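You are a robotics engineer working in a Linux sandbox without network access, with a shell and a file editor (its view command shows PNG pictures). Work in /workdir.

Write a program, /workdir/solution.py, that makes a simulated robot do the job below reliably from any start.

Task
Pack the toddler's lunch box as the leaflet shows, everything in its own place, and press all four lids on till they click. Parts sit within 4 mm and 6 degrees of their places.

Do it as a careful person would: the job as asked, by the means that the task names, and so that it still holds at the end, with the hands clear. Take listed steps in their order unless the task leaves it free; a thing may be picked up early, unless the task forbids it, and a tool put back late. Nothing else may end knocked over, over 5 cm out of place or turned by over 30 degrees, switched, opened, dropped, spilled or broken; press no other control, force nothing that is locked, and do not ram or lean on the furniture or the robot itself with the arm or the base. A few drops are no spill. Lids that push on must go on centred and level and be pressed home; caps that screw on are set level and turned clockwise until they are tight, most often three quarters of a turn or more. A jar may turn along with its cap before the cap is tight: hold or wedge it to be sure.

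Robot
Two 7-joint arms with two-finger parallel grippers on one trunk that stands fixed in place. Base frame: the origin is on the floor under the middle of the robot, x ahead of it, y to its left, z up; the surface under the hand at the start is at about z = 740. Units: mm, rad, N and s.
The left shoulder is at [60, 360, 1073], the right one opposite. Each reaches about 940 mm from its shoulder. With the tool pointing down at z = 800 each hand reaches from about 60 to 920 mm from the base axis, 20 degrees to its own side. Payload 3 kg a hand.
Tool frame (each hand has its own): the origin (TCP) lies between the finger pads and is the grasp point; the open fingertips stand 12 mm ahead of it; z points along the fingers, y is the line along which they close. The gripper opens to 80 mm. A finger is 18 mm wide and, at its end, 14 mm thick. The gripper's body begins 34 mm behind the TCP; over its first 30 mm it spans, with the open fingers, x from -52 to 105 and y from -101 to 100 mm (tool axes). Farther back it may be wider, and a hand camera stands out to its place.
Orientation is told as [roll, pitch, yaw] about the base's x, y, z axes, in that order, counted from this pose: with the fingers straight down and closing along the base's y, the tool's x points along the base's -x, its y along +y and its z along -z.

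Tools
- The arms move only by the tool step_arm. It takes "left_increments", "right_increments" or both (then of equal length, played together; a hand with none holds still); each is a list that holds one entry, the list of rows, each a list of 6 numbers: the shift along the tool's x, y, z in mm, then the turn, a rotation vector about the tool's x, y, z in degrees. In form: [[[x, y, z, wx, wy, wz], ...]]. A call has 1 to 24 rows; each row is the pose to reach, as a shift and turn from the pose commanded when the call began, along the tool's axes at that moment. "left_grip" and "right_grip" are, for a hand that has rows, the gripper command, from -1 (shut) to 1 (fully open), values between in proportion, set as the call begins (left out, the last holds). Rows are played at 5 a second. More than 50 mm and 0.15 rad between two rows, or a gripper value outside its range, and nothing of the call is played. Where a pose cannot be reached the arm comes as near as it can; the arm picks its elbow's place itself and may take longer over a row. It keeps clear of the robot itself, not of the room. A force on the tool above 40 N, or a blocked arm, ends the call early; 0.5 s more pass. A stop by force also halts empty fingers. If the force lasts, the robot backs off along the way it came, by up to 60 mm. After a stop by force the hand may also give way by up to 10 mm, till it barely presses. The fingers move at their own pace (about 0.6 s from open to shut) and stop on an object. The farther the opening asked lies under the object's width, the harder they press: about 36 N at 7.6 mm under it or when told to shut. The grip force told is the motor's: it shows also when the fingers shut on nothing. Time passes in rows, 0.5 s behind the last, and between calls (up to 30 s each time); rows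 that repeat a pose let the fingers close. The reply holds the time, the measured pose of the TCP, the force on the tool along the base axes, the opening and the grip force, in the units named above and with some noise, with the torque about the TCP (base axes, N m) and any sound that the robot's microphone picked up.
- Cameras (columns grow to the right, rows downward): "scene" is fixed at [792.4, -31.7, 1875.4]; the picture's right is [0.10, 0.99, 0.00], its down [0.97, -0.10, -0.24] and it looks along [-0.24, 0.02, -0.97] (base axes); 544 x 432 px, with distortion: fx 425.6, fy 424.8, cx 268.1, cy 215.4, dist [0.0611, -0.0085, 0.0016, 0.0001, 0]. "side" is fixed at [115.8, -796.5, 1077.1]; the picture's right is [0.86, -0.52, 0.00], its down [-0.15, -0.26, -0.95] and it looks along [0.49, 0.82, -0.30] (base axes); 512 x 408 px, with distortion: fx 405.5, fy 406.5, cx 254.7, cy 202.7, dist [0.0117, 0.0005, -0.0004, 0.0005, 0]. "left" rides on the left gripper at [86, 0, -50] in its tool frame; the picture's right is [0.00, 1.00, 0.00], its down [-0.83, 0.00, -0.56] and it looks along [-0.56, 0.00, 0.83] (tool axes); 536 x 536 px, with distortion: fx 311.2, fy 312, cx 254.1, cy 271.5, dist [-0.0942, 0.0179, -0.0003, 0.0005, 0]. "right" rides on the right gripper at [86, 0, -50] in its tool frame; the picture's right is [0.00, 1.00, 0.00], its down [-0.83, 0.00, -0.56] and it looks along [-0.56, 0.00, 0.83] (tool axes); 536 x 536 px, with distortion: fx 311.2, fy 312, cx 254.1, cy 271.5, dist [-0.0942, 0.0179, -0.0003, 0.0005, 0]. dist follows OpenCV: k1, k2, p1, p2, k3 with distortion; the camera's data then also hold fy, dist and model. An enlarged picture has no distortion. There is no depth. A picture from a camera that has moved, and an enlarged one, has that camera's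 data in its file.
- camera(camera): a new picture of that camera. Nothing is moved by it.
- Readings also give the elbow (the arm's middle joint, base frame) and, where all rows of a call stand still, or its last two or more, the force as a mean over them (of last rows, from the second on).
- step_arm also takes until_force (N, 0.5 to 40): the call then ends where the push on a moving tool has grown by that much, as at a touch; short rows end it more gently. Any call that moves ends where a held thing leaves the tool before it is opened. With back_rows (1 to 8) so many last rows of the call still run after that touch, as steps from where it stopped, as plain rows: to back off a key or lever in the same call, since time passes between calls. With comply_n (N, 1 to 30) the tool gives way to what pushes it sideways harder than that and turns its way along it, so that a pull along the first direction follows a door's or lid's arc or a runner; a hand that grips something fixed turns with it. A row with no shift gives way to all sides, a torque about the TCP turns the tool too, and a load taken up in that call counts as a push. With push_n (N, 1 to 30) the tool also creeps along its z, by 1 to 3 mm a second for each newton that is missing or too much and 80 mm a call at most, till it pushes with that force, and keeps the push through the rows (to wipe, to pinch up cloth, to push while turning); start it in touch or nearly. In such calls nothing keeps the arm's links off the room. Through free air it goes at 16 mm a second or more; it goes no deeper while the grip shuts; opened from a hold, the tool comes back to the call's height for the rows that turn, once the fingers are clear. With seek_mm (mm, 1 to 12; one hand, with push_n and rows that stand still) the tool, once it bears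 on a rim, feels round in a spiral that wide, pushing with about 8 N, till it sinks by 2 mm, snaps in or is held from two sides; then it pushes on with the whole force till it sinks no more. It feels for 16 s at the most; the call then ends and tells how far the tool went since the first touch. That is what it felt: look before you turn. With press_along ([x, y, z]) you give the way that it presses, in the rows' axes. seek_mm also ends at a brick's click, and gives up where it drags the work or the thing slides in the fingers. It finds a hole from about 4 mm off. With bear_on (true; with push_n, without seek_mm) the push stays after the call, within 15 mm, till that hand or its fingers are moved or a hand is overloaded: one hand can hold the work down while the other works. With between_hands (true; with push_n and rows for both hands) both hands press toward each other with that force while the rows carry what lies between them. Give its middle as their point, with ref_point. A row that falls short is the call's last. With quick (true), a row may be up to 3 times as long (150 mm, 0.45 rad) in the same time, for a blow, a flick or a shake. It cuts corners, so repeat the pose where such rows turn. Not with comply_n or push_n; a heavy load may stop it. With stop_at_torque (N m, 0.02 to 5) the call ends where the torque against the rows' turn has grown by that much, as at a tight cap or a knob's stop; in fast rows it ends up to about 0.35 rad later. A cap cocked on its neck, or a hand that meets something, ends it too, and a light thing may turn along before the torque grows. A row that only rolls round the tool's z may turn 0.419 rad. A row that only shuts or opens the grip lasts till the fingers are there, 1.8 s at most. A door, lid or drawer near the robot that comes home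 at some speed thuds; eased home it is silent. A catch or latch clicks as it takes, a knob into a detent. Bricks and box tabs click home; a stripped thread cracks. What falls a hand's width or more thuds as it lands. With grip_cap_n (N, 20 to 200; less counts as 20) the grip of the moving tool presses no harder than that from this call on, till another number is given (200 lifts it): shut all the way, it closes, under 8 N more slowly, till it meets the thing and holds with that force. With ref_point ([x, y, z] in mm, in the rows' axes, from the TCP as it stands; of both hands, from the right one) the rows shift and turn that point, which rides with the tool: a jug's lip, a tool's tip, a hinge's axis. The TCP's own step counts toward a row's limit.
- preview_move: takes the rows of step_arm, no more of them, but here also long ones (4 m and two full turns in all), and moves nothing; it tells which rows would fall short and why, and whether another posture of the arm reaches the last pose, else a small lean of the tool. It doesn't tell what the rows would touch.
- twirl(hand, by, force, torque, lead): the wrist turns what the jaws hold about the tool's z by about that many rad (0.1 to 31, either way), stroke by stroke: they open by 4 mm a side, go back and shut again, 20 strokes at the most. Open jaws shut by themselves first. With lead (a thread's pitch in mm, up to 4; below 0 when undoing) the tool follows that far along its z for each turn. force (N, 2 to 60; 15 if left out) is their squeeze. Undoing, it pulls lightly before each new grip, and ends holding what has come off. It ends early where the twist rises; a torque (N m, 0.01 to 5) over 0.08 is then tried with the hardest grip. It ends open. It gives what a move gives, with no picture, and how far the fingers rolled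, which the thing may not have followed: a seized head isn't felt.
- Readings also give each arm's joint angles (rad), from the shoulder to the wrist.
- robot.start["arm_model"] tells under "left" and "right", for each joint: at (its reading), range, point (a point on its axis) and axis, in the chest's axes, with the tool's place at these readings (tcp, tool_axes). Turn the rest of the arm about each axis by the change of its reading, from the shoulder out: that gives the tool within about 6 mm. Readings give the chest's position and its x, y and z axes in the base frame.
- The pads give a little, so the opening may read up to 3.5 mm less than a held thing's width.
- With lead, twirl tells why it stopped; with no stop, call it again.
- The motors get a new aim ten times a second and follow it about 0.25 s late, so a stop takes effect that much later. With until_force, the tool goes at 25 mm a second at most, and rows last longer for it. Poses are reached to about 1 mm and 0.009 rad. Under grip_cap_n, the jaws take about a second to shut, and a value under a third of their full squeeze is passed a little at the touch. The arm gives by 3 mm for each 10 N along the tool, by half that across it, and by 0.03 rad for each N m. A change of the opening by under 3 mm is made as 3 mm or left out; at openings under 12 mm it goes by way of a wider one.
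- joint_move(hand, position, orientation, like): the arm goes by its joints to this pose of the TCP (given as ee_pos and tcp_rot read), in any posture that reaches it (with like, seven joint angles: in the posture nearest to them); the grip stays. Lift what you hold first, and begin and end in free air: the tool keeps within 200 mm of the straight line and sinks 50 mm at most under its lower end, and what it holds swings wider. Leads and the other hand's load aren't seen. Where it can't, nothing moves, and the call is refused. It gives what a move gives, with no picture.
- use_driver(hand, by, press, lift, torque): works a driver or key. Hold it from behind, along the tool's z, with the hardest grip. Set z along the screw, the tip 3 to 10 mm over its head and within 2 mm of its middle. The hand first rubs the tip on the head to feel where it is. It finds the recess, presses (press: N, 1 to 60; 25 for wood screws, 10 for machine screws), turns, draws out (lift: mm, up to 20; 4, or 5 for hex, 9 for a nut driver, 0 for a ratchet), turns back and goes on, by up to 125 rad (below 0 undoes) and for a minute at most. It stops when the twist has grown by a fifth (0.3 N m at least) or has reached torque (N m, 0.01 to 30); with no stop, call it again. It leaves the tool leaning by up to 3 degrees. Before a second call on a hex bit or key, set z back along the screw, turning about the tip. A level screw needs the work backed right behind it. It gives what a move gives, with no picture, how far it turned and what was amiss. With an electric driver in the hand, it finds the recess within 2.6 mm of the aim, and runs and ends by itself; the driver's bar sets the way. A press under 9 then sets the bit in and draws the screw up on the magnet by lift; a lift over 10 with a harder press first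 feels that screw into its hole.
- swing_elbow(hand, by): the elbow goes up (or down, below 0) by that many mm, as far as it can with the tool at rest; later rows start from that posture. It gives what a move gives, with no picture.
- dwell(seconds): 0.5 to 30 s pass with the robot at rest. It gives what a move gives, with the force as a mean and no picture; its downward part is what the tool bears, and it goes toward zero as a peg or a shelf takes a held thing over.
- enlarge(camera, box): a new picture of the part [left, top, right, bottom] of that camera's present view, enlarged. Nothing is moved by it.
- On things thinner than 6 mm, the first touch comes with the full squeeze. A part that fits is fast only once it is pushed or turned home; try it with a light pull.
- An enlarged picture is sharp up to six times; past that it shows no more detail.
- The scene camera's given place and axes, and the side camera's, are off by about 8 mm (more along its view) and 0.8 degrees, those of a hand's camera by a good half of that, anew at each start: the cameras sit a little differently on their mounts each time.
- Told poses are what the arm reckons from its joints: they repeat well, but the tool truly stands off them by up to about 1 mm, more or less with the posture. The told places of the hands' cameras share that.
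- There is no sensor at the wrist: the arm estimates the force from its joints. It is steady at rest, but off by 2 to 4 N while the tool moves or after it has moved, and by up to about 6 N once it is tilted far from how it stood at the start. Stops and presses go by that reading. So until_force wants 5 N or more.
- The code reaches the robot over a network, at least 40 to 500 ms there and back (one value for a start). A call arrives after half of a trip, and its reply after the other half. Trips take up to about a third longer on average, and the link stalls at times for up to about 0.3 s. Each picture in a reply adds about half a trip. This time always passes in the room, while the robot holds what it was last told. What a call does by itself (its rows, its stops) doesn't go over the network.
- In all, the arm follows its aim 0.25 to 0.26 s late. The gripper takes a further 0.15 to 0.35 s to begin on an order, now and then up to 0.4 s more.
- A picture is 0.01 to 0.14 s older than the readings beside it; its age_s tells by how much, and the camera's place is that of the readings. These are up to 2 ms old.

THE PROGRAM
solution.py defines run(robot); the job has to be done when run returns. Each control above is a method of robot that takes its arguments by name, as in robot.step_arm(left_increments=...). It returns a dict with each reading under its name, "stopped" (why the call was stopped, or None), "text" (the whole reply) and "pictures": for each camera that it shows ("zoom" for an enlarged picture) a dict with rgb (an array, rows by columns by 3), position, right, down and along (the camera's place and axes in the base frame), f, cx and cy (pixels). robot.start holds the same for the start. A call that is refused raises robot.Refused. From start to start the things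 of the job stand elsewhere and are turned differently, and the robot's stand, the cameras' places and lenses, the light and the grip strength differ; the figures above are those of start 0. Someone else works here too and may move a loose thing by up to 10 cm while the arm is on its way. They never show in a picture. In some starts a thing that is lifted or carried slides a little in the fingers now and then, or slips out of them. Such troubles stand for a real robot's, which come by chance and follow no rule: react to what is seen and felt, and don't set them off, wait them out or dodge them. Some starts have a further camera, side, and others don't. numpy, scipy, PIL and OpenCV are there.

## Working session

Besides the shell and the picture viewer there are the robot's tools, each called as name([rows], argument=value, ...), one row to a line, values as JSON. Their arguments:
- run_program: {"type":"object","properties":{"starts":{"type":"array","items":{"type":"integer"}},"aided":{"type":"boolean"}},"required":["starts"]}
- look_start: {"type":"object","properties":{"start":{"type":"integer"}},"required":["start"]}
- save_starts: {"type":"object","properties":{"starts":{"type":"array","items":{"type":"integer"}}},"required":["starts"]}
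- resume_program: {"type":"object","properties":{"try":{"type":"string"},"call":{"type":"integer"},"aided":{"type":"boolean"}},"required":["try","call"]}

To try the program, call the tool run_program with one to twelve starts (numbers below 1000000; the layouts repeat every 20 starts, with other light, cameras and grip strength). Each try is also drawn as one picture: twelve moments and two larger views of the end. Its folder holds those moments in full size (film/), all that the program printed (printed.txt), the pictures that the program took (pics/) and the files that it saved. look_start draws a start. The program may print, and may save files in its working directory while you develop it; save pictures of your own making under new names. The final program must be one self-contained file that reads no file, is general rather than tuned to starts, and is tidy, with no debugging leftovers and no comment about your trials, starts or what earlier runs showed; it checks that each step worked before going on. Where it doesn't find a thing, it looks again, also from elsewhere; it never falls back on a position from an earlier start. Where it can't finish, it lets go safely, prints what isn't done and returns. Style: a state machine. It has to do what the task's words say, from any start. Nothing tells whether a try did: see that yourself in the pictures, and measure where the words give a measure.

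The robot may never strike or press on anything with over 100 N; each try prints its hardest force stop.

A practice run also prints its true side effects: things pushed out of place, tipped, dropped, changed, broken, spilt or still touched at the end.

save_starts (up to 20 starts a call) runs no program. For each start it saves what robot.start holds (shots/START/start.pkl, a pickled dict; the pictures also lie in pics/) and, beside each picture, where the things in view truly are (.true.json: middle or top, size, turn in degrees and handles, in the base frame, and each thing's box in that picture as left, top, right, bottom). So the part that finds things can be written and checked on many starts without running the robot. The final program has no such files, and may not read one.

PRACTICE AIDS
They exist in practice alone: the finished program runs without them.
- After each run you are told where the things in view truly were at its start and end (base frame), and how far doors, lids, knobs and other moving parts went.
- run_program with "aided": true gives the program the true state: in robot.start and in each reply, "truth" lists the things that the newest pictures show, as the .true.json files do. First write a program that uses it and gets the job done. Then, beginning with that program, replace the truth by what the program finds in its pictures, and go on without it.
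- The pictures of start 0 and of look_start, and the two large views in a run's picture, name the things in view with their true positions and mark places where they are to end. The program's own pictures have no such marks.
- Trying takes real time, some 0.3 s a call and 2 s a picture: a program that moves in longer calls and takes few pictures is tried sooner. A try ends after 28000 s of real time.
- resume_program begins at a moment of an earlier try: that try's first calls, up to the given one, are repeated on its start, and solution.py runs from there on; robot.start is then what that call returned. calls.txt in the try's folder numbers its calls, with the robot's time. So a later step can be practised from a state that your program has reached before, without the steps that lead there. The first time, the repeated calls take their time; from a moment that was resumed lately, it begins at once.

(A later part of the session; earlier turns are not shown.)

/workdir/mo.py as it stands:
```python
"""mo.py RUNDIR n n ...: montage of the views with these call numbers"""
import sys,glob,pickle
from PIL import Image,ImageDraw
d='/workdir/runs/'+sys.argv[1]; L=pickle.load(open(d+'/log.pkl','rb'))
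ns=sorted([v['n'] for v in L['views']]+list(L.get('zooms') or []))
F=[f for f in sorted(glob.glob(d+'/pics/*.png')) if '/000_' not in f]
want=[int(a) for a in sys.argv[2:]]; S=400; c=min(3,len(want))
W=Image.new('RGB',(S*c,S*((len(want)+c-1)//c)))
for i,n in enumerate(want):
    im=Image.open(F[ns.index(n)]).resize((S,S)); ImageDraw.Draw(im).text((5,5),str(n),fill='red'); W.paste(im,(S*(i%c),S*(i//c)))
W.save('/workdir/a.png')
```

```bash
cd /workdir; head -30 runs/068_start336/dbg.txt | cut -c1-250; python mo.py 068_start336 358 360 366 374; sed -n 1,400p src/c_vision.py
```

```text
    calibrate lunch box v17 s0.91 n1125 d[0. 0. 0.] a0.0 err[ 0.8 -1.  -0.6] y-0.0 t0/0
    calibrate lunch box v32 s0.98 n1225 d[0. 0. 0.] a0.0 err[ 0.3 -0.2 -0.6] y-0.1 t0/0
 mounts [array([-1.3, -3.4,  0.1,  0.4,  0.4,  0.3]), array([ 0.1,  1.1, -6.2,  0.1,  0.7, -0.2])] missing {}
FIND long divider #32 t62 cpu26 j3 0.1 0.6
  plan left c1 at[786.6 260.6 764.1] pick t0 c1 o23 l0.0 g(0,p0) place z774 fall0 
    relocate long divider v35 s1.00 n102 d[-0.3 -0.5 -0.1] a0.0 err[ 0.3 -0.9  0. ] y-0.2 t0/0
    close_in long divider v37 s0.93 n100 d[-0.1  0.   0.2] a0.1 err[ 0.1 -0.9  0.2] y-0.3 t0/0
    grasp #40 w3.5/41.4
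    load_in_hand long divider v43 s0.94 n66 d[-0.5  0.   0.7] a0.4 err[-0.7 -0.9  1.3] y0.1 t0/0
    follow_box lunch box v43 s1.00 n151 d[ 0.1 -0.6 -0. ] a0.2 err[ 0.4 -0.8 -0.7] y0.1 t0/0
     #47 l [627.2  19.7 773.8] F[ 1.4 -1.7  0.3] w3.5/41.4 row 6 (left hand): the force on the tool changed by as much as w 
    lower #47 d[-0.2  0.2  1. ] w3.5/41.4
     #52 l [621.5  19.  792.5] F[ 0.3 -1.5 -1.3] w0.0/27.6 row 10 (left hand): the force on the tool changed by as much as  
    follow_box lunch box v55 s0.97 n152 d[ 0.  -0.1  0. ] a0.1 err[ 0.4 -0.9 -0.6] y0.0 t0/0
    measure long divider v55 s1.00 n94 d[0.1 0.3 0. ] a0.1 err[-0.  -0.7  0. ] y0.1 t0/0
    CHECK off[0.1 0.3 0. ] TRUE-err[-0.5 -0.1  0. ] y0.0 t0/0
FIND short divider #55 t130 cpu27 j3 0.4 0.3
  plan left c3 at[750.9 264.5 764.1] pick t0 c1 o23 l0.0 g(-19,p0) place z774 fall0 
    relocate short divider v57 s1.00 n81 d[-0.3  0.1 -0.1] a0.2 err[ 0.6 -0.4  0. ] y-0.3 t0/0
    close_in short divider v59 s0.94 n81 d[-0.2 -0.1  0.1] a0.0 err[ 0.5 -0.4  0.1] y-0.2 t0/0
    grasp #62 w3.5/40.9
    load_in_hand short divider v65 s0.98 n65 d[-0.2 -1.5  0.3] a0.2 err[ 0.1 -1.6  0.1] y0.1 t0/0
    follow_box lunch box v65 s0.98 n175 d[ 0.7 -0.2  0.2] a0.0 err[ 1.1 -1.1 -0.4] y0.1 t0/0
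     #69 l [611.1 -15.5 774.2] F[1.3 0.1 0.9] w3.5/40.8 row 6 (left hand): the force on the tool changed by as much as w 
    lower #69 d[ 0.8 -0.6  0.4] w3.5/40.8
     #74 l [629.1  -9.8 792.4] F[-1.  -0.9  0.6] w0.0/28.0 row 8 (left hand): the force on the tool changed by as much as w 
    follow_box lunch box v77 s1.00 n203 d[-0.5  0.2  0.1] a0.0 err[-0.4 -0.9 -0.5] y0.1 t0/0
    measure short divider v77 s1.00 n66 d[ 0.6 -0.5  0. ] a0.1 err[-0.1 -1.   0. ] y-0.1 t0/0
    CHECK off[ 0.6 -0.5  0. ] TRUE-err[-0.3  0.4  0. ] y0.0 t0/0
FIND short divider #77 t170 cpu29 j3 0.1 0.3


# ----------------------------------------------------------------------------- seeing

# colour: middle of its hues, their half range, least and greatest saturation
COLOURS = {
    "blue": (216, 14, 0.45, 2), "lime": (79, 15, 0.45, 2), "green": (110, 20, 0.4, 2),
    "yellow": (50, 13, 0.5, 2), "orange": (19, 11, 0.68, 2), "brown": (20, 11, 0.48, 2),
    "red": (2, 11, 0.5, 2), "jam": (358, 22, 0.42, 2), "pink": (338, 17, 0.25, 0.8), "warm pink": (348, 27, 0.25, 2),
    "purple": (255, 30, 0.35, 2), "ice": (187, 20, 0.17, 0.65), "warm ice": (165, 42, 0.14, 0.65),
    "wood": (38, 13, 0.26, 0.75), "tan": (25, 11, 0.42, 0.9), "mirroring lime": (100, 78, 0.15, 2),
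    "reddish": (350, 42, 0.15, 2), "bread": (50, 18, 0.1, 0.46), "white": (45, 400, -1, 0.3),
}
PALE = ("white", "bread")
ON_END = {"pink": "warm pink", "ice": "warm ice"}       # on its end, a thing is lit by what it stands on


def hand_blocks(opening):
    """The gripper's body, pads and fingers in the tool frame."""
    half = opening / 2
    blocks = [block((-32, 32), (-101, 101), (-64, -34))]
    for s in (-1, 1):
        blocks += [block((-9, 9), (s * half, s * (half + 14)), (-9, 12)),
                   block((-11, 11), (s * (half + 4), s * (half + 21)), (-16, -9)),
                   block((-11, 11), (s * (half + 8), s * (half + 27)), (-34, -16))]
    return blocks


def hidden(eye, points, frame, solids, swell=0.0):
    """Which points the bounding blocks of some solids hide from the eye."""
    start = apply(inverse(frame), eye)
    rays = apply(inverse(frame), points) - start + 1e-9
    near = (np.array([solid.min(0) for solid in solids])[:, None] - swell - start) / rays
    far = (np.array([solid.max(0) for solid in solids])[:, None] + swell - start) / rays
    enter, leave = np.minimum(near, far).max(2), np.maximum(near, far).min(2)
    return np.any((enter < leave) & (leave > 0) & (enter < 1 - (1.5 + 2 * swell) / np.linalg.norm(rays, axis=1)), axis=0)


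class View:
    """A hand camera's picture with the pose of the camera and of its tool."""

    def __init__(self, picture, tool_pose, opening, mount, balance):
        axes = np.array([picture["right"], picture["down"], picture["along"]]).T
        self.told = pose(picture["position"], turn(turn_vector(axes)))
        self.tool, self.hand = tool_pose, hand_blocks(opening)
        self.focal = np.array([picture["f"], picture.get("fy", picture["f"])])
        self.centre = np.array([picture["cx"], picture["cy"]])
        self.dist = np.array(picture.get("dist", np.zeros(5)), float)
        self.raw = picture["rgb"]
        self.limit = np.array(self.raw.shape[1::-1]) - 1
        self.remount(mount)
        self.rebalance(balance)

    def remount(self, mount):
        self.frame = self.told @ pose(mount[:3], turn(mount[3:]))
        self.eye = self.frame[:3, 3]

    def rebalance(self, balance):
        self.image = cv2.GaussianBlur((self.raw / balance).astype(np.float32), (0, 0), 0.8)
        self.maps = {}

    def brightened(self):
        """The same view with its shadows lifted."""
        view = copy(self)
        view.image, view.maps = 255 * (self.image / 255) ** 0.6, {}
        return view

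    def project(self, points):
        """Pixels and depths of points in the base frame."""
        local = (points - self.eye) @ self.frame[:3, :3]
        depth = np.maximum(local[:, 2], 1.0)
        x, y = np.clip(local[:, :2] / depth[:, None], -1.5, 1.5).T
        k1, k2, p1, p2, k3 = self.dist
        r = x * x + y * y
        gain = 1 + r * (k1 + r * (k2 + r * k3))
        bent = np.c_[x * gain + 2 * p1 * x * y + p2 * (r + 2 * x * x), y * gain + p1 * (r + 2 * y * y) + 2 * p2 * x * y]
        return bent * self.focal + self.centre, depth

    def sees(self, points, margin=4):
        """Which points lie in the picture and not behind the robot's own hand."""
        pixels, depth = self.project(points)
        inside = (depth > 20) & np.all((pixels > margin) & (pixels < self.limit - margin), axis=1)
        return inside & ~hidden(self.eye, points, self.tool, self.hand, 1.0)

    @cached_property
    def field(self):
        """1 for the pixels that show the room, 0 for those of the hand and of the picture's border."""
        rows, columns = np.mgrid[:self.limit[1] + 1:4, :self.limit[0] + 1:4]
        flat = cv2.undistortPoints(((np.c_[columns.ravel(), rows.ravel()] - self.centre) / self.focal)[:, None],
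                                   np.eye(3), self.dist)[:, 0]
        seen = self.sees(apply(self.frame, 500 * np.c_[flat, np.ones(len(flat))])).reshape(rows.shape)
        return cv2.resize(cv2.erode(seen.astype(np.uint8), np.ones((3, 3))), self.raw.shape[1::-1])

    def sample(self, image, pixels):
        return cv2.remap(image, pixels.astype(np.float32), None, cv2.INTER_LINEAR, borderMode=cv2.BORDER_REPLICATE)

    def likeness(self, colour):
        """For each pixel, from 0 to 1, how well it has this colour."""
        middle, spread, least, most = COLOURS[colour]
        hue, saturation, value = cv2.split(cv2.cvtColor(self.image / 255, cv2.COLOR_RGB2HSV))
        terms = [(spread - abs(wrap(hue - middle, 360))) / 6, (saturation - least) / 0.12,
                 (most - saturation) / 0.12, (value - 0.04) / 0.04]
        return np.clip(np.min(terms, axis=0) + 0.5, 0, 1).astype(np.float32)

    def contrast(self, colour):
        """A map that falls where a thing of this colour ends; pale things end where it gets darker."""
        if colour not in self.maps:
            like = self.likeness(colour)
            self.maps = dict(list(self.maps.items())[-1:])      # they are large, so two are kept at most
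            self.maps[colour] = 0.8 * (np.log(self.image[..., 1:] + 12).sum(2) + like) if colour in PALE else like
        return self.maps[colour]


def along_polygon(corners, spacing):
    """Evenly spread points on a closed polygon, and its direction at each."""
    sides = np.roll(corners, -1, axis=0) - corners
    lengths = np.linalg.norm(sides, axis=1)
    ends = np.cumsum(lengths)
    marks = np.arange(spacing / 2, ends[-1], spacing)
    index = np.searchsorted(ends, marks)
    direction = unit(sides[index])
    return corners[index] + direction * (marks - ends[index] + lengths[index])[:, None], direction


def outline(kind, frame, view, screens=()):
    """The edges that a thing should show: per colour, its points, their pixels, outward normals and depths."""
    eye = apply(inverse(frame), view.eye)
    gaze = unit(kind.points.mean(0) - eye)
    across = unit(np.cross(gaze, [0.31, 0.95, 0.05]))
    axes = np.array([across, np.cross(gaze, across), gaze]).T

    def flat(points):
        local = (points - eye) @ axes
        return (100 * local[:, :2] / np.maximum(local[:, 2:], 1.0)).astype(np.float32)

    loops = [(points[cv2.convexHull(flat(points), returnPoints=False)[::-1, 0]], colour) for points, colour in kind.hulls]
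    bodies = len(loops)
    for points, colour in kind.faces:
        normal = unit(np.cross(points - points[0], np.roll(points, -1, axis=0) - points[0]).sum(0))
        seen = flat(points) * np.float32(view.focal[0] / 100)
        if normal @ (eye - points.mean(0)) > 0 and cv2.contourArea(seen) > 1.8 * cv2.arcLength(seen, True):
            loops.append((points, colour))
    result = []
    for number, (corners, colour) in enumerate(loops):
        points, direction = along_polygon(corners, np.clip(max(kind.size) / 30, 2.0, 4.0))
        placed = apply(frame, points)
        keep = view.sees(placed)
        for other in range(bodies if number < bodies else 0):
            if np.linalg.norm(kind.centres[other] - eye) < np.linalg.norm(kind.centres[number] - eye):
                border = flat(loops[other][0])
                sides = unit(np.roll(border, -1, axis=0) - border)
                offsets = flat(points)[:, None] - border
                keep &= (offsets[..., 1] * sides[:, 0] - offsets[..., 0] * sides[:, 1]).max(1) > 0.05
        for screen in screens:
            keep &= ~hidden(view.eye, placed, screen.frame, screen.kind.solids, 0.5)
        if keep.any():
            pixels, depth = view.project(placed[keep])
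            tangent = unit(view.project(apply(frame, points[keep] + 0.2 * direction[keep]))[0] - pixels)
            result.append((colour, points[keep], pixels, np.c_[-tangent[:, 1], tangent[:, 0]], depth))
    return result


def match(kind, frame, view, reach, screens=()):
    """Finds, within reach (mm) of each outline point, the edge in the picture.

    Returns rows of: the point (3), its edge's pixel (2), the normal (2), mm per pixel, the edge's
    clearness from 0 to 1, and its offset in pixels.
    """
    found = [np.zeros((0, 10))]
    for colour, points, pixels, normals, depth in outline(kind, frame, view, screens):
        if abs(frame[2, 0]) > 0.7:
            colour = ON_END.get(colour, colour)
        scale = depth / view.focal[0]
        span = np.clip(reach / scale, 2.0, 40.0)
        steps = np.arange(-int(span.max()) - 4, int(span.max()) + 5.0)
        line = pixels[:, None] + normals[:, None] * steps[:, None]
        aside = 1.3 * normals[:, None, ::-1] * (1, -1)
        colours = sum(view.sample(view.image, line + k * aside) for k in (-1, 0, 1)) / 3
        inside = view.sample(view.contrast(colour), line)
        change = (colours[:, 2:] - colours[:, :-2]) / 2
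        if colour not in PALE:
            change -= 0.85 * change.mean(2, keepdims=True)
        slope = np.linalg.norm(change, axis=2)
        slope, before, after = slope[:, 2:-2], slope[:, 1:-3], slope[:, 3:-1]
        light = (colours[:, 1:-5] + colours[:, 5:-1]).max(2) / 2 + 25
        fall = np.clip((inside[:, :-6] + inside[:, 1:-5] - inside[:, 5:-1] - inside[:, 6:]) / 2, 0, 1)
        clear = np.minimum(slope / light / 0.035, 1) * (0.2 + 0.8 * np.minimum(2 * fall, 1))
        offset = steps[3:-3] + np.clip((before - after) / (2 * (before + after - 2 * slope) - 1e-6), -0.5, 0.5)
        peak = (slope >= before) & (slope > after) & (abs(offset) <= span[:, None])
        merit = peak * clear * (slope / light) ** 0.3 * np.exp(-(offset / span[:, None]) ** 2)
        best = np.arange(len(points)), merit.argmax(1)
        found.append(np.c_[points, pixels + normals * offset[best][:, None], normals, scale,
                           clear[best] * peak[best], offset[best]])
    return np.vstack(found)


def misses(edges, frame, view):
    """How far, in pixels, a thing's outline lies from the edges found."""
    return ((view.project(apply(frame, edges[:, :3]))[0] - edges[:, 3:5]) * edges[:, 5:7]).sum(1)


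def adjust(residuals, nudges, weights, tolerance, prior):
    """Robust Gauss-Newton: the small change of parameters that makes residuals and prior least."""
    change = np.zeros(len(nudges))
    base, base_prior = residuals(change), prior(change)
    probes = np.diag(nudges)
    slopes = np.array([residuals(probe) - base for probe in probes]).T
    prior_slopes = np.array([prior(probe) - base_prior for probe in probes]).T
    for _ in range(6):
        weight = weights / (1 + ((base + slopes @ change) / tolerance) ** 2) ** 2
        normal = slopes.T @ (slopes * weight[:, None]) + prior_slopes.T @ prior_slopes + 1e-7 * np.eye(len(change))
        change = -np.linalg.solve(normal, slopes.T @ (weight * base) + prior_slopes.T @ base_prior)
    return change * nudges


def moved(frame, change, about):
    """A frame shifted by change[:3] and turned by change[3:] about a point of its own."""
    pivot, rotation = apply(frame, about), turn(change[3:])
    return pose(pivot + change[:3] - rotation @ pivot, rotation) @ frame


def rolled(frame, kind, angle):
    """A thing's frame turned about its length."""
    return moved(frame, np.r_[0, 0, 0, angle * frame[:3, 0]], kind.middle)


@dataclass(eq=False)
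class Thing:
    kind: Kind
    frame: np.ndarray
    score: float = 0.0      # the share of its outline that the pictures bear out
    seen: int = 0           # how many outline points were in view
    perched: bool = False   # whether it rests in the box or on another part

    @property
    def middle(self):
        return apply(self.frame, self.kind.middle)

    @property
    def overturned(self):
        """Whether it is a long thing on its side, back or end."""
        return self.kind in LONG and tilt_of(self.frame) > 45 * DEG

    @property
    def roll(self):
        """How far a long thing that lies is rolled over, in whole quarter turns."""
        along, across, up = self.frame[2, :3]
        return QUARTER * round(np.arctan2(across, up) / QUARTER) if self.kind in LONG and abs(along) < 0.8 else 0.0

    @property
    def straightened(self):
        """Its frame without its lean; a round thing that has fallen over keeps that."""
        if not self.kind.symmetry and tilt_of(self.frame) > 35 * DEG:
            return self.frame
        axis = self.frame[:3, abs(self.frame[2, :3]).argmax()]
        return moved(self.frame, np.r_[0, 0, 0, -lean_of(axis * np.sign(axis[2]))], self.kind.middle)

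    @property
    def footprint(self):
        return cv2.convexHull(apply(self.frame, self.kind.points)[:, :2].astype(np.float32))

    @property
    def trust(self):
        """The score, less where little of the outline was in view."""
        return self.score * self.seen / (self.seen + 60)


def fit(kind, frame, views, prior, reaches=(8, 6, 4, 3, 2, 1.5), screens=()):
    """Moves a thing from this frame until its outline lies on the edges in the views.

    prior(frame) gives further residuals that say where the thing can be.
    """
    for reach in reaches:
        sets = [(match(kind, frame, view, reach, screens), view) for view in views]
        edges = np.vstack([found for found, _ in sets])
        if len(edges) < 8:
            return Thing(kind, frame)
        change = adjust(
            lambda c: np.concatenate([misses(found, moved(frame, c, kind.middle), view) for found, view in sets]),
            np.array([0.05] * 3 + [0.001] * 3), 0.3 * edges[:, 8], np.maximum(0.6 * reach / edges[:, 7], 1.2),
            lambda c: prior(moved(frame, c, kind.middle)))
        frame = moved(frame, change, kind.middle)
    edges = np.vstack([match(kind, frame, view, 2.0, screens) for view in views])
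    near = abs(edges[:, 9]) < np.maximum(1.0 / edges[:, 7], 1.2)
    return Thing(kind, frame, float((near * edges[:, 8]).sum() / max(len(edges), 30)), len(edges))


def snugness(thing, views, screens):
    """How closely, from 0 to 1, a thing's outline lies on those of its edges that enlarged views show."""
    edges = np.vstack([match(thing.kind, thing.frame, view, 1.5, screens) for view in views])
    return edges[:, 8] @ np.exp(-(edges[:, 9] * edges[:, 7] / 0.35) ** 2) / (edges[:, 8].sum() + 1)


def resting(kind, start, height=0.3, lean=0.001):
    """Prior for a thing that keeps the height and the lean of its start, within these slacks."""
    level_of = apply(start, kind.middle)[2]
    return lambda frame: np.r_[(apply(frame, kind.middle)[2] - level_of) / height, (frame[2, :3] - start[2, :3]) / lean]


def close_to(start, about, slacks, axes=np.eye(3)):
    """Prior for a thing near its start; slacks are for the shifts of a point and the turns, along these axes."""
    def prior(frame):
        shift = apply(frame, about) - apply(start, about)
        return np.r_[shift @ axes, turn_vector(frame[:3, :3] @ start[:3, :3].T) @ axes] / slacks
    return prior


def facing(box_frame, views):
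    """The box's frame the right way round: its outline is the same both ways, but not its partitions."""
    def evidence(frame):
        total = 0.0
        for view, partition in product(views, PARTITIONS[:2]):
            low, high = partition.min(0), partition.max(0)
            across = np.eye(3)[np.argmin(high - low)]
            middle, along = (low + high) / 2 + UP * high[2] / 2, (high - low) * (1 - across - UP)
            line = middle + np.linspace(-0.4, 0.4, 25)[:, None] * along
            points = apply(frame, line[:, None] + np.arange(-4, 5)[:, None] * across)
            if view.sees(points[:, 4]).all():
                light = view.sample(view.image, view.project(points.reshape(-1, 3))[0].reshape(25, 9, 2)).sum(2)
                total += abs(np.median(np.diff(np.log(light + 15)), axis=0)).sum()
        return total

    return max((box_frame, box_frame @ level(0, 0, 0, np.pi)), key=evidence)


def notched(divider, views):
    """A fallen divider's frame the right way round: its outline is much the same both ways, but not its notches."""
    kind = divider.kind

    def filled(frame):
        return sum(view.sample(view.contrast(kind.colour), view.project(apply(frame, NOTCHES[kind]))[0][None]).sum()
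                   for view in views)

    return min((divider.frame, rolled(divider.frame, kind, np.pi)), key=filled)


def calibrate(views, box_frame):
    """The error of a hand camera's told pose, and the fitted box, from views of the box."""
    mount = np.zeros(6)
    spread = np.array([5, 5, 5, 0.01, 0.01, 0.01])

    def placed(change):
        for view in views:
            view.remount(mount + change[:6])
        return moved(box_frame, np.r_[change[6:8], 0, 0, 0, change[8]], np.zeros(3))

    def residuals(change):
        frame = placed(change)
        return np.concatenate([misses(found, frame, view) for found, view in sets])

    box_frame = placed(np.zeros(9))
    for reach in (14, 10, 6, 4, 3, 2, 2):
        sets = [(match(BOX, box_frame, view, reach), view) for view in views]
        edges = np.vstack([found for found, _ in sets])
        change = adjust(residuals, np.array([0.05] * 3 + [2e-4] * 3 + [0.05, 0.05, 5e-4]), 0.3 * edges[:, 8],
                        np.maximum(0.6 * reach / edges[:, 7], 1.0), lambda c: (mount + c[:6]) / spread)
        box_frame = placed(change)
        mount = mount + change[:6]
    return mount, fit(BOX, box_frame, views, None, reaches=())


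def table_colour(views):
    """The colour cast of a camera: the tint of the grey table top in its pictures."""
    tints = []
    for view in views:
        pixels = view.raw[:int(0.6 * view.limit[1]):4, ::4].reshape(-1, 3).astype(float)
        top = pixels.max(1)
        grey = (np.ptp(pixels, axis=1) < 0.35 * top) & (top > 60) & (top < 190)
        tints.append(pixels[grey] / pixels[grey].mean(1, keepdims=True))
    return np.median(np.vstack(tints), axis=0)
```

View /workdir/a.png

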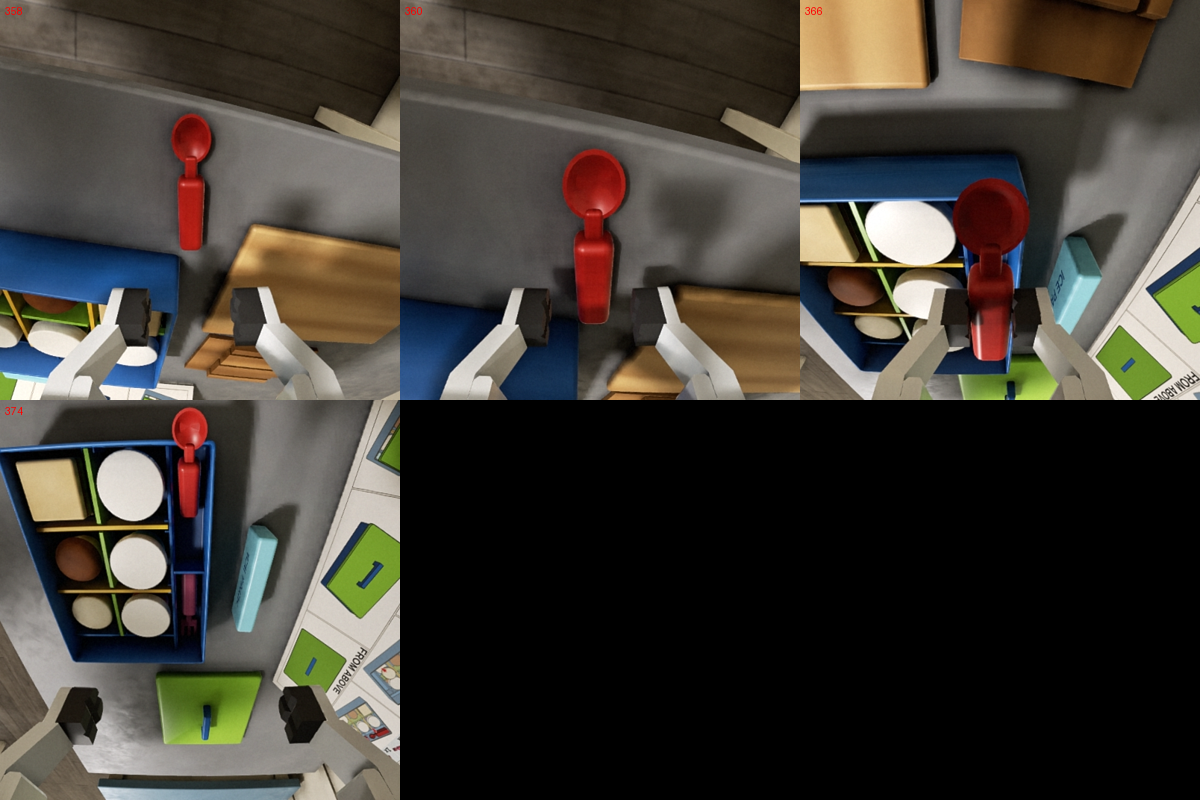

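```bash
cd /workdir; cat src/d_search.py; cat dbg.py
```

```text
# ----------------------------------------------------------------------------- finding

GRID = 3.0
CREDIBLE = 0.38
WORK_AREA = np.array([[240.0, -720.0], [1060.0, 720.0]])


def covers(footprint, point, margin=0.0):
    return cv2.pointPolygonTest(footprint, tuple(map(float, point[:2])), True) > -margin


def plan_view(colour, height, views, area):
    """How strongly the views show a colour at each place of a level plane."""
    x, y = np.mgrid[area[0, 0]:area[1, 0]:GRID, area[0, 1]:area[1, 1]:GRID]
    points = np.c_[x.ravel(), y.ravel(), np.full(x.size, height)]
    total, weights = np.zeros(x.shape), np.full(x.shape, 0.03)
    for view in views:
        pixels = view.project(points)[0].reshape(*x.shape, 2)
        steepness = ((view.eye[2] - height) / np.linalg.norm(points - view.eye, axis=1)).reshape(x.shape)
        weight = view.sample(view.field, pixels) * steepness ** 4
        table = np.median(view.contrast(colour)[view.field > 0][::16])
        total += weight * np.maximum(view.sample(view.contrast(colour), pixels) - table, -0.1)
        weights += weight
    return (total / weights).astype(np.float32)


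def stencil(kind, frame):
    """A filter that answers to a thing's footprint standing out from its surround."""
    half = int(np.linalg.norm(kind.size[:2]) / 2 / GRID) + 9
    inside = np.zeros((2 * half + 1,) * 2, np.uint8)
    for points, colour in kind.hulls:
        if colour == kind.colour:
            corners = (apply(frame, points)[:, 1::-1] / GRID + half) * 16
            cv2.fillConvexPoly(inside, cv2.convexHull(corners.astype(np.int32)), 1, shift=4)
    smear = int((0.55 * kind.size[2] - kind.size[1]) / 2 / GRID)
    if smear > 0:
        inside = cv2.dilate(inside, disc(smear))
    away = cv2.distanceTransform(1 - inside, cv2.DIST_L2, 3)
    core = (inside > 0) & (cv2.distanceTransform(inside, cv2.DIST_L2, 3) < 7)
    surround = (away > 1) & (away < 6)
    return (core / core.sum() - surround / surround.sum()).astype(np.float32)


def guesses(kind, rest, views, area, number, taken, floor=TABLE):
    """The likeliest frames on a floor, away from the taken footprints, for a thing that lies in this way."""
    coloured = apply(rest, np.vstack([points for points, colour in kind.hulls if colour == kind.colour]))
    rest = shifted(rest, (coloured.min(0) + coloured.max(0)) * (-0.5, -0.5, 0))
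    image = plan_view(kind.colour, floor + (RIM if kind is BOX else min(coloured[:, 2].max(), 22) + 2), views, area)
    order = kind.symmetry if tilt_of(rest) < 0.1 else 1
    step = np.clip(14 / max(kind.size[:2]), 4 * DEG, 30 * DEG)
    yaws = np.arange(0, 2 * np.pi / order, step) if order else [0.0]
    answers = np.array([cv2.filter2D(image, -1, stencil(kind, level(0, 0, 0, yaw) @ rest)) for yaw in yaws])
    best = answers.max(0)
    peaks = np.argwhere((best == cv2.dilate(best, np.ones((9, 9)))) & (best > 0.1))
    peaks = [peak for peak in peaks if not any(covers(footprint, area[0] + GRID * peak) for footprint in taken)]
    frames = []
    for i, j in sorted(peaks, key=lambda peak: -best[tuple(peak)])[:number]:
        yaw = yaws[answers[:, i, j].argmax()]
        turns = [0] if order != 1 else [0, np.pi] if kind.symmetry else np.arange(8) * np.pi / 4
        frames += [level(*(area[0] + GRID * np.array([i, j])), floor, yaw + extra) @ rest for extra in turns]
    return frames


def best_views(kind, frame, views, number=4):
    """The views that show most of a thing, and from nearest."""
    points = apply(frame, kind.points[::max(len(kind.points) // 24, 1)])
    merits = [view.sees(points).mean() ** 2 / np.linalg.norm(view.eye - frame[:3, 3]) for view in views]
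    return [views[k] for k in np.argsort(merits)[::-1][:number] if merits[k] > 0.1 * max(merits)]


def footings(kind, frame, supports):
    """The ways in which a thing at this place may rest: on the table, on a support, or against its edge.

    Yields each as a starting frame, its prior and the handicap of its score.
    """
    middle = apply(frame, kind.middle)
    base = shifted(frame, UP * (TABLE - apply(frame, kind.points)[:, 2].min()))
    on_table = True
    for support in supports:
        local, half = apply(inverse(support.frame), middle)[:2], support.kind.size[:2] / 2
        outward = local - np.clip(local, -half + 6, half - 6)
        beyond, height = (abs(local) - half).max(), support.kind.size[2]
        on_table &= beyond > -6
        if beyond < 6:
            start = shifted(base, UP * height)
            yield start, resting(kind, start), 0.0
        if -6 < beyond < max(kind.size[:2]) / 2 + 8 and kind.size[0] < 150:
            down = unit(support.frame[:3, :2] @ outward)
            slope = np.arctan2(height, max(kind.size[:2]) * 0.75)
            start = moved(base, np.r_[0, 0, height * 0.7, slope * np.cross(UP, down)], kind.middle)
            yield start, resting(kind, start, 2.0, 0.1), 0.03
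    if on_table:
        yield base, resting(kind, base), 0.0


def settle(kind, frame, views, supports, screens=(), reaches=(10, 6, 4, 2.5, 1.5)):
    """The best fit of a thing near this frame."""
    views = best_views(kind, frame, views)
    fits = [Thing(kind, frame)]
    for start, prior, handicap in footings(kind, frame, supports) if views else ():
        fits.append(fit(kind, start, views, prior, reaches, screens))
        fits[-1].score -= handicap
    return max(fits, key=lambda thing: thing.score)


def search(kind, views, known=(), area=WORK_AREA):
    """All that looks like this kind of thing in the views, apart from the known things; the best first."""
    supports = [thing for thing in known if thing.kind in SUPPORTS]
    screens = [thing for thing in known if thing.kind in (BOX, RACK)]
    taken = [thing.footprint for thing in known if thing.kind not in SUPPORTS]
    number = kind.count + (9 if kind.colour in PALE else 3)
    reaches = (25, 15, 10, 6, 4, 2.5, 1.5) if kind.size[0] > 150 else (10, 6, 4, 2.5, 1.5)
    frames = [frame for rest in kind.rests for frame in guesses(kind, rest, views, area, number, taken)]
    if kind in DIVIDERS:
        frames += [rack.frame @ level(0, y, 0) for rack in supports if rack.kind is RACK for y in SLOTS]
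    found = [settle(kind, frame, views, supports, screens, reaches) for frame in frames]
    if kind is BOX:     # its narrow compartments are so dark that a fit may leave them out
        found += [settle(kind, thing.frame @ level(x, y, 0), views, supports, screens, reaches)
                  for thing in sorted(found, key=lambda thing: -thing.trust)[:3:2] if thing.score < 0.85
                  for x, y in ((35, 0), (-35, 0), (0, 35), (0, -35))]
    return sorted(found, key=lambda thing: -thing.trust)


def tumbled(kind, views, known, area):
    """The best fit of a dropped thing that may have landed at any height and lean, in views from several sides."""
    alike = [thing for thing in known if thing.kind.colour == kind.colour or {thing.kind.colour, kind.colour} <= set(PALE)]
    screens = [thing for thing in known if thing.kind in (BOX, RACK, *DIVIDERS)]
    fits = [Thing(kind, np.eye(4))]
    for floor, rest in product(TABLE + np.array([4, 24, 44]), kind.landings):
        taken = [thing.footprint for thing in alike if thing.middle[2] > floor - 10]
        for frame in guesses(kind, rest, views, area, 3, taken, floor):
            found = fit(kind, frame, views, resting(kind, frame, 15, 0.4), (14, 10, 7, 5, 3, 2, 1.5), screens)
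            if (apply(found.frame, kind.points)[:, 2].min() > TABLE - 3
                    and all(np.linalg.norm(found.middle - thing.middle) > 10 for thing in alike)):
                if kind is ICE_PACK and found.frame[2, 2] < 0:      # it is the same upside down
                    found.frame = rolled(found.frame, kind, np.pi)
                found.perched = True
                fits.append(found)
    return max(fits, key=lambda thing: thing.trust)


def overlap(first, second):
    """Whether two fitted things claim the same room."""
    return (first.kind in SUPPORTS) == (second.kind in SUPPORTS) and (
        covers(first.footprint, second.middle, 6) or covers(second.footprint, first.middle, 6))


def discover(wanted, views, known, area=WORK_AREA):
    """Looks for as many things of each kind as wanted says, apart from the known ones."""
    found = []
    for group in ((BOX, LEAFLET, COVER, BOARD, RACK), PARTS):
        fits = [thing for kind in group if wanted.get(kind) for thing in search(kind, views, known + found, area)]
        for thing in sorted(fits, key=lambda thing: -thing.trust):
            if (thing.trust > CREDIBLE and sum(other.kind is thing.kind for other in found) < wanted[thing.kind]
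                    and not any(overlap(thing, other) for other in known + found)):
                found.append(thing)
    return found


# ---- development hooks (not part of the final program)
import time as _t, pickle as _pk, traceback as _tb
np.set_printoptions(precision=1, suppress=True, linewidth=200)
_S = dict(n=0, views=[], fits=[], truth=[], depth=0, P=None)
_NM = {'long divider':'long divider','short divider':'short divider','purple pot':'purple snack pot','green pot':'green snack pot','orange pot':'orange snack pot',
 'sandwich':'sandwich square','rice cake':'rice cake','muffin':'mini muffin','ice pack':'ice pack','spoon':'chunky spoon','fork':'chunky fork','pot lid':'snack pot lid','lunch box':'lunch box'}
import builtins as _b
_F = open('dbg.txt', 'w', buffering=1)
def print(*a): _b.print(*a, file=_F)
class _R:
    def __init__(s, r): s._r = r; s.start = r.start; s.Refused = r.Refused
    def __getattr__(s, k):
        f = getattr(s._r, k)
        def g(**a):
            _S['n'] += 1
            try: r = f(**a)
            except Exception as e: print('   !!', k, e); raise
            if 'truth' in r and k in ('camera', 'enlarge'): _S['truth'] = r['truth']
            if k == 'enlarge': _S.setdefault('zooms', {})[_S['n']] = r['pictures']['zoom']
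            if k == 'joint_move': print('     #%d unwind' % _S['n'])
            if k == 'step_arm':
                h = 'left' if 'left_increments' in a else 'right'
                ex = [l[:150] for l in r['text'].split('\n') if not l.startswith(('left_', 'right_', 'chest', 'clock', 'stop', 'truth')) and 'joints allow' not in l and l.strip()]
                if r['stopped'] or ex or 'push_n' in a:
                    print('     #%d %s %s F%s w%.1f/%.1f %s %s' % (_S['n'], h[0], np.array(r[h+'_ee_pos']), np.array(r[h+'_ft_force']), r[h+'_grip_width'], r[h+'_grip_force'], (r['stopped'] or '')[11:75], ex or ''))
            return r
        return g
def _err(kind, frame):
    c = [t for t in _S['truth'] if t['name'] == _NM.get(kind.name)]
    if not c: return ''
    m = apply(frame, kind.middle); t = min(c, key=lambda t: np.linalg.norm(m - t['centre']))
    y = wrap(yaw_of(frame) - t['yaw']*DEG, np.pi/(2 if kind in (SANDWICH, BOX) else 1))/DEG if kind.symmetry else 0
    if kind is POT_LID and np.linalg.norm(m - t['centre']) > 30: return ''
    return 'err%s y%.1f t%.0f/%d' % (m - t['centre'], y, tilt_of(frame)/DEG, t['tilt'])
_look = Bench.look; View.n = -1
def _lk(s, arm):
    v = _look(s, arm); v.n = _S['n']
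    _S['views'].append(dict(n=v.n, arm=arm.name, tool=v.tool, opening=arm.opening, mount=arm.mount, balance=arm.balance, truth=_S['truth'], state=_S.get('state'), kind=_S['P'].kind.name if _S['P'].todo else None,
        in_hand=_S['P'].in_hand, things=[(t.kind.name, t.frame.copy(), t in s.packed) for t in s.things]))
    return v
Bench.look = _lk
import sys as _sys
def _wrapfit(name):
    f0 = globals()[name]
    def f(kind, frame, views, *a, **k):
        who = _sys._getframe(1).f_code.co_name
        r = f0(kind, frame, views, *a, **k)
        if who == '<genexpr>' or who == '<listcomp>': who = _sys._getframe(2).f_code.co_name
        if who not in ('settle', 'search', 'review', 'tumbled') or who == 'review' and r.score < .25 and r.seen > 50:
            _S['fits'].append((who, kind.name, frame, r.frame, r.score, [v.n for v in views]))
            print('    %s %s v%s s%.2f n%d d%s a%.1f %s' % (who, kind.name, views[-1].n, r.score, r.seen, r.middle - apply(frame, kind.middle), angle_between(r.frame, frame)/DEG, _err(kind, r.frame)))
        return r
    globals()[name] = f
_wrapfit('fit'); _wrapfit('settle')
_sn = snugness
def snugness(t, v, s):
    r = _sn(t, v, s); print('  SIDE %s roll %.0f %.2f+%.2f=%.2f %s' % (t.kind.name, t.roll/DEG, t.score, r, t.score + r, _err(t.kind, t.frame)[-8:])); return r
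def _wrapstate(name):
    f0 = getattr(Packer, name)
    def f(s):
        _S['state'] = name
        if name in ('find', 'recover'): print('%s %s #%d t%.0f cpu%.0f' % (name.upper(), s.kind.name if s.todo else '', _S['n'], s.bench.readings.get('clock', 0), _t.process_time()), 'j3 %.1f %.1f' % tuple(a.wound for a in s.bench.arms))
        if name in ('find',): _dump(s)
        try: r = f0(s)
        except (Fault, s.robot.Refused): raise
        except Exception: print(_tb.format_exc()); raise SystemExit
        p = s.plan
        if name == 'survey': print(' mounts', [a.mount*[1,1,1,57,57,57] for a in s.bench.arms], 'missing', {k.name: n for k, n in s.bench.missing().items() if n})
        if name == 'draw_clear': print('  DRAWN CLEAR')
        if name == 'make_room' and r.__name__ == 'choose': print('  DRAWN BOX', s.box_drawn)
        if name in ('choose', 'make_room') and r.__name__ == 'approach': print('  plan %s c%.0f at%s pick t%.0f c%.0f o%.0f l%.1f g(%.0f,p%.0f) place z%.0f fall%.0f %s' % (p.arm.name, p.cost, p.thing.middle, tilt_of(p.pick.tool@DOWN)/DEG, p.pick.cost, p.pick.opening, p.pick.fall, p.grasp[0,3], tilt_of(p.grasp@DOWN)/DEG, p.place.tool[2,3], p.place.fall, '' if p.spot is None else 'VIA %s' % p.spot[:3,3]))
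        if name == 'seek_dropped': print('  SEEK', [(t.middle, 's%.2f'%t.score, t.perched, _err(t.kind, t.frame)) for t in s.bench.things if t.kind is s.kind], r.__name__)
        if name == 'hand_over': print('  HANDED', p.arm.name, p.arm.pose[:3,3], 'w%.1f/%.1f' % (p.arm.opening, p.arm.read('grip_force')))
        if name == 'nudge': print('  NUDGE', r.__name__)
        if name == 'grasp': print('    grasp #%d w%.1f/%.1f' % (_S['n'], p.arm.opening, p.arm.read('grip_force')))
        if name == 'lower': print('    lower #%d d%s w%.1f/%.1f' % (_S['n'], p.arm.pose[:3,3]-p.place.tool[:3,3], p.arm.opening, p.arm.read('grip_force')))
        if name == 'check':
            l = inverse(s.bench.box.frame) @ p.thing.frame; st = s.todo[0]
            o = '    CHECK off%s' % (l[:3,3]-st.place[:3,3])
            B = [t for t in _S['truth'] if t['name'] == 'lunch box']; c = [t for t in _S['truth'] if t['name'] == _NM.get(p.thing.kind.name)]
            if B and c:
                y = yaw_of(s.bench.box.frame); g = level(*B[0]['centre'][:2], TABLE, y + wrap(B[0]['yaw']*DEG - y, np.pi/2)) @ st.place
                o += ' TRUE-' + _err(p.thing.kind, g)
            print(o)
        return r
    f.__name__ = name
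    setattr(Packer, name, f)
for _n in [n for n, v in vars(Packer).items() if callable(v) and n[0] != '_' and n != 'run' and v.__code__.co_argcount == 1 and n not in ('placed', 'touch_top', 'holding')]: _wrapstate(_n)
def _dump(s):
    b = s.bench
    _S.setdefault('snaps', {})[_S['n']] = dict(todo=len(s.todo), box=b.box.frame.copy(), loose=[(t.kind.name, t.frame.copy()) for t in b.loose], packed=[(t.kind.name, t.frame.copy()) for t in b.packed], arms=[(a.mount, a.balance) for a in b.arms])
def run(robot):
    P = _S['P'] = Packer(_R(robot))
    try:
        if 'RESUME' in globals():
            N = {k.name: k for k in KINDS}; d, n = RESUME; z = _pk.loads(bytes.fromhex(d)); b = P.bench; _S['n'] = n
            P.todo = P.todo[-z['todo']:]; b.box = Thing(BOX, z['box']); b.loose = [Thing(N[k], f) for k, f in z['loose']]; b.packed = [Thing(N[k], f) for k, f in z['packed']]
            for a, (m, bl) in zip(b.arms, z['arms']): a.mount, a.balance = m, bl
            P.find_box = P.find; b.ground = cv2.convexHull(np.vstack([t.footprint for t in b.things]))
            if 'HOOK' in globals(): exec(HOOK, dict(globals(), P=P, b=b))
        if 'ONLY' in globals(): P.todo = P.todo[:ONLY]
        if 'PRE' in globals(): exec(PRE, dict(globals(), P=P, b=P.bench))
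        P.run()
    except BaseException: print(_tb.format_exc()[-300:])
    print('END #%d t%.0f cpu%.0f' % (_S['n'], P.bench.readings.get('clock', 0), _t.process_time()))
    _pk.dump(dict(left=len(P.todo), views=_S['views'], fits=_S['fits'], snaps=_S.get('snaps'), zooms=_S.get('zooms')), open('log.pkl', 'wb'))
```

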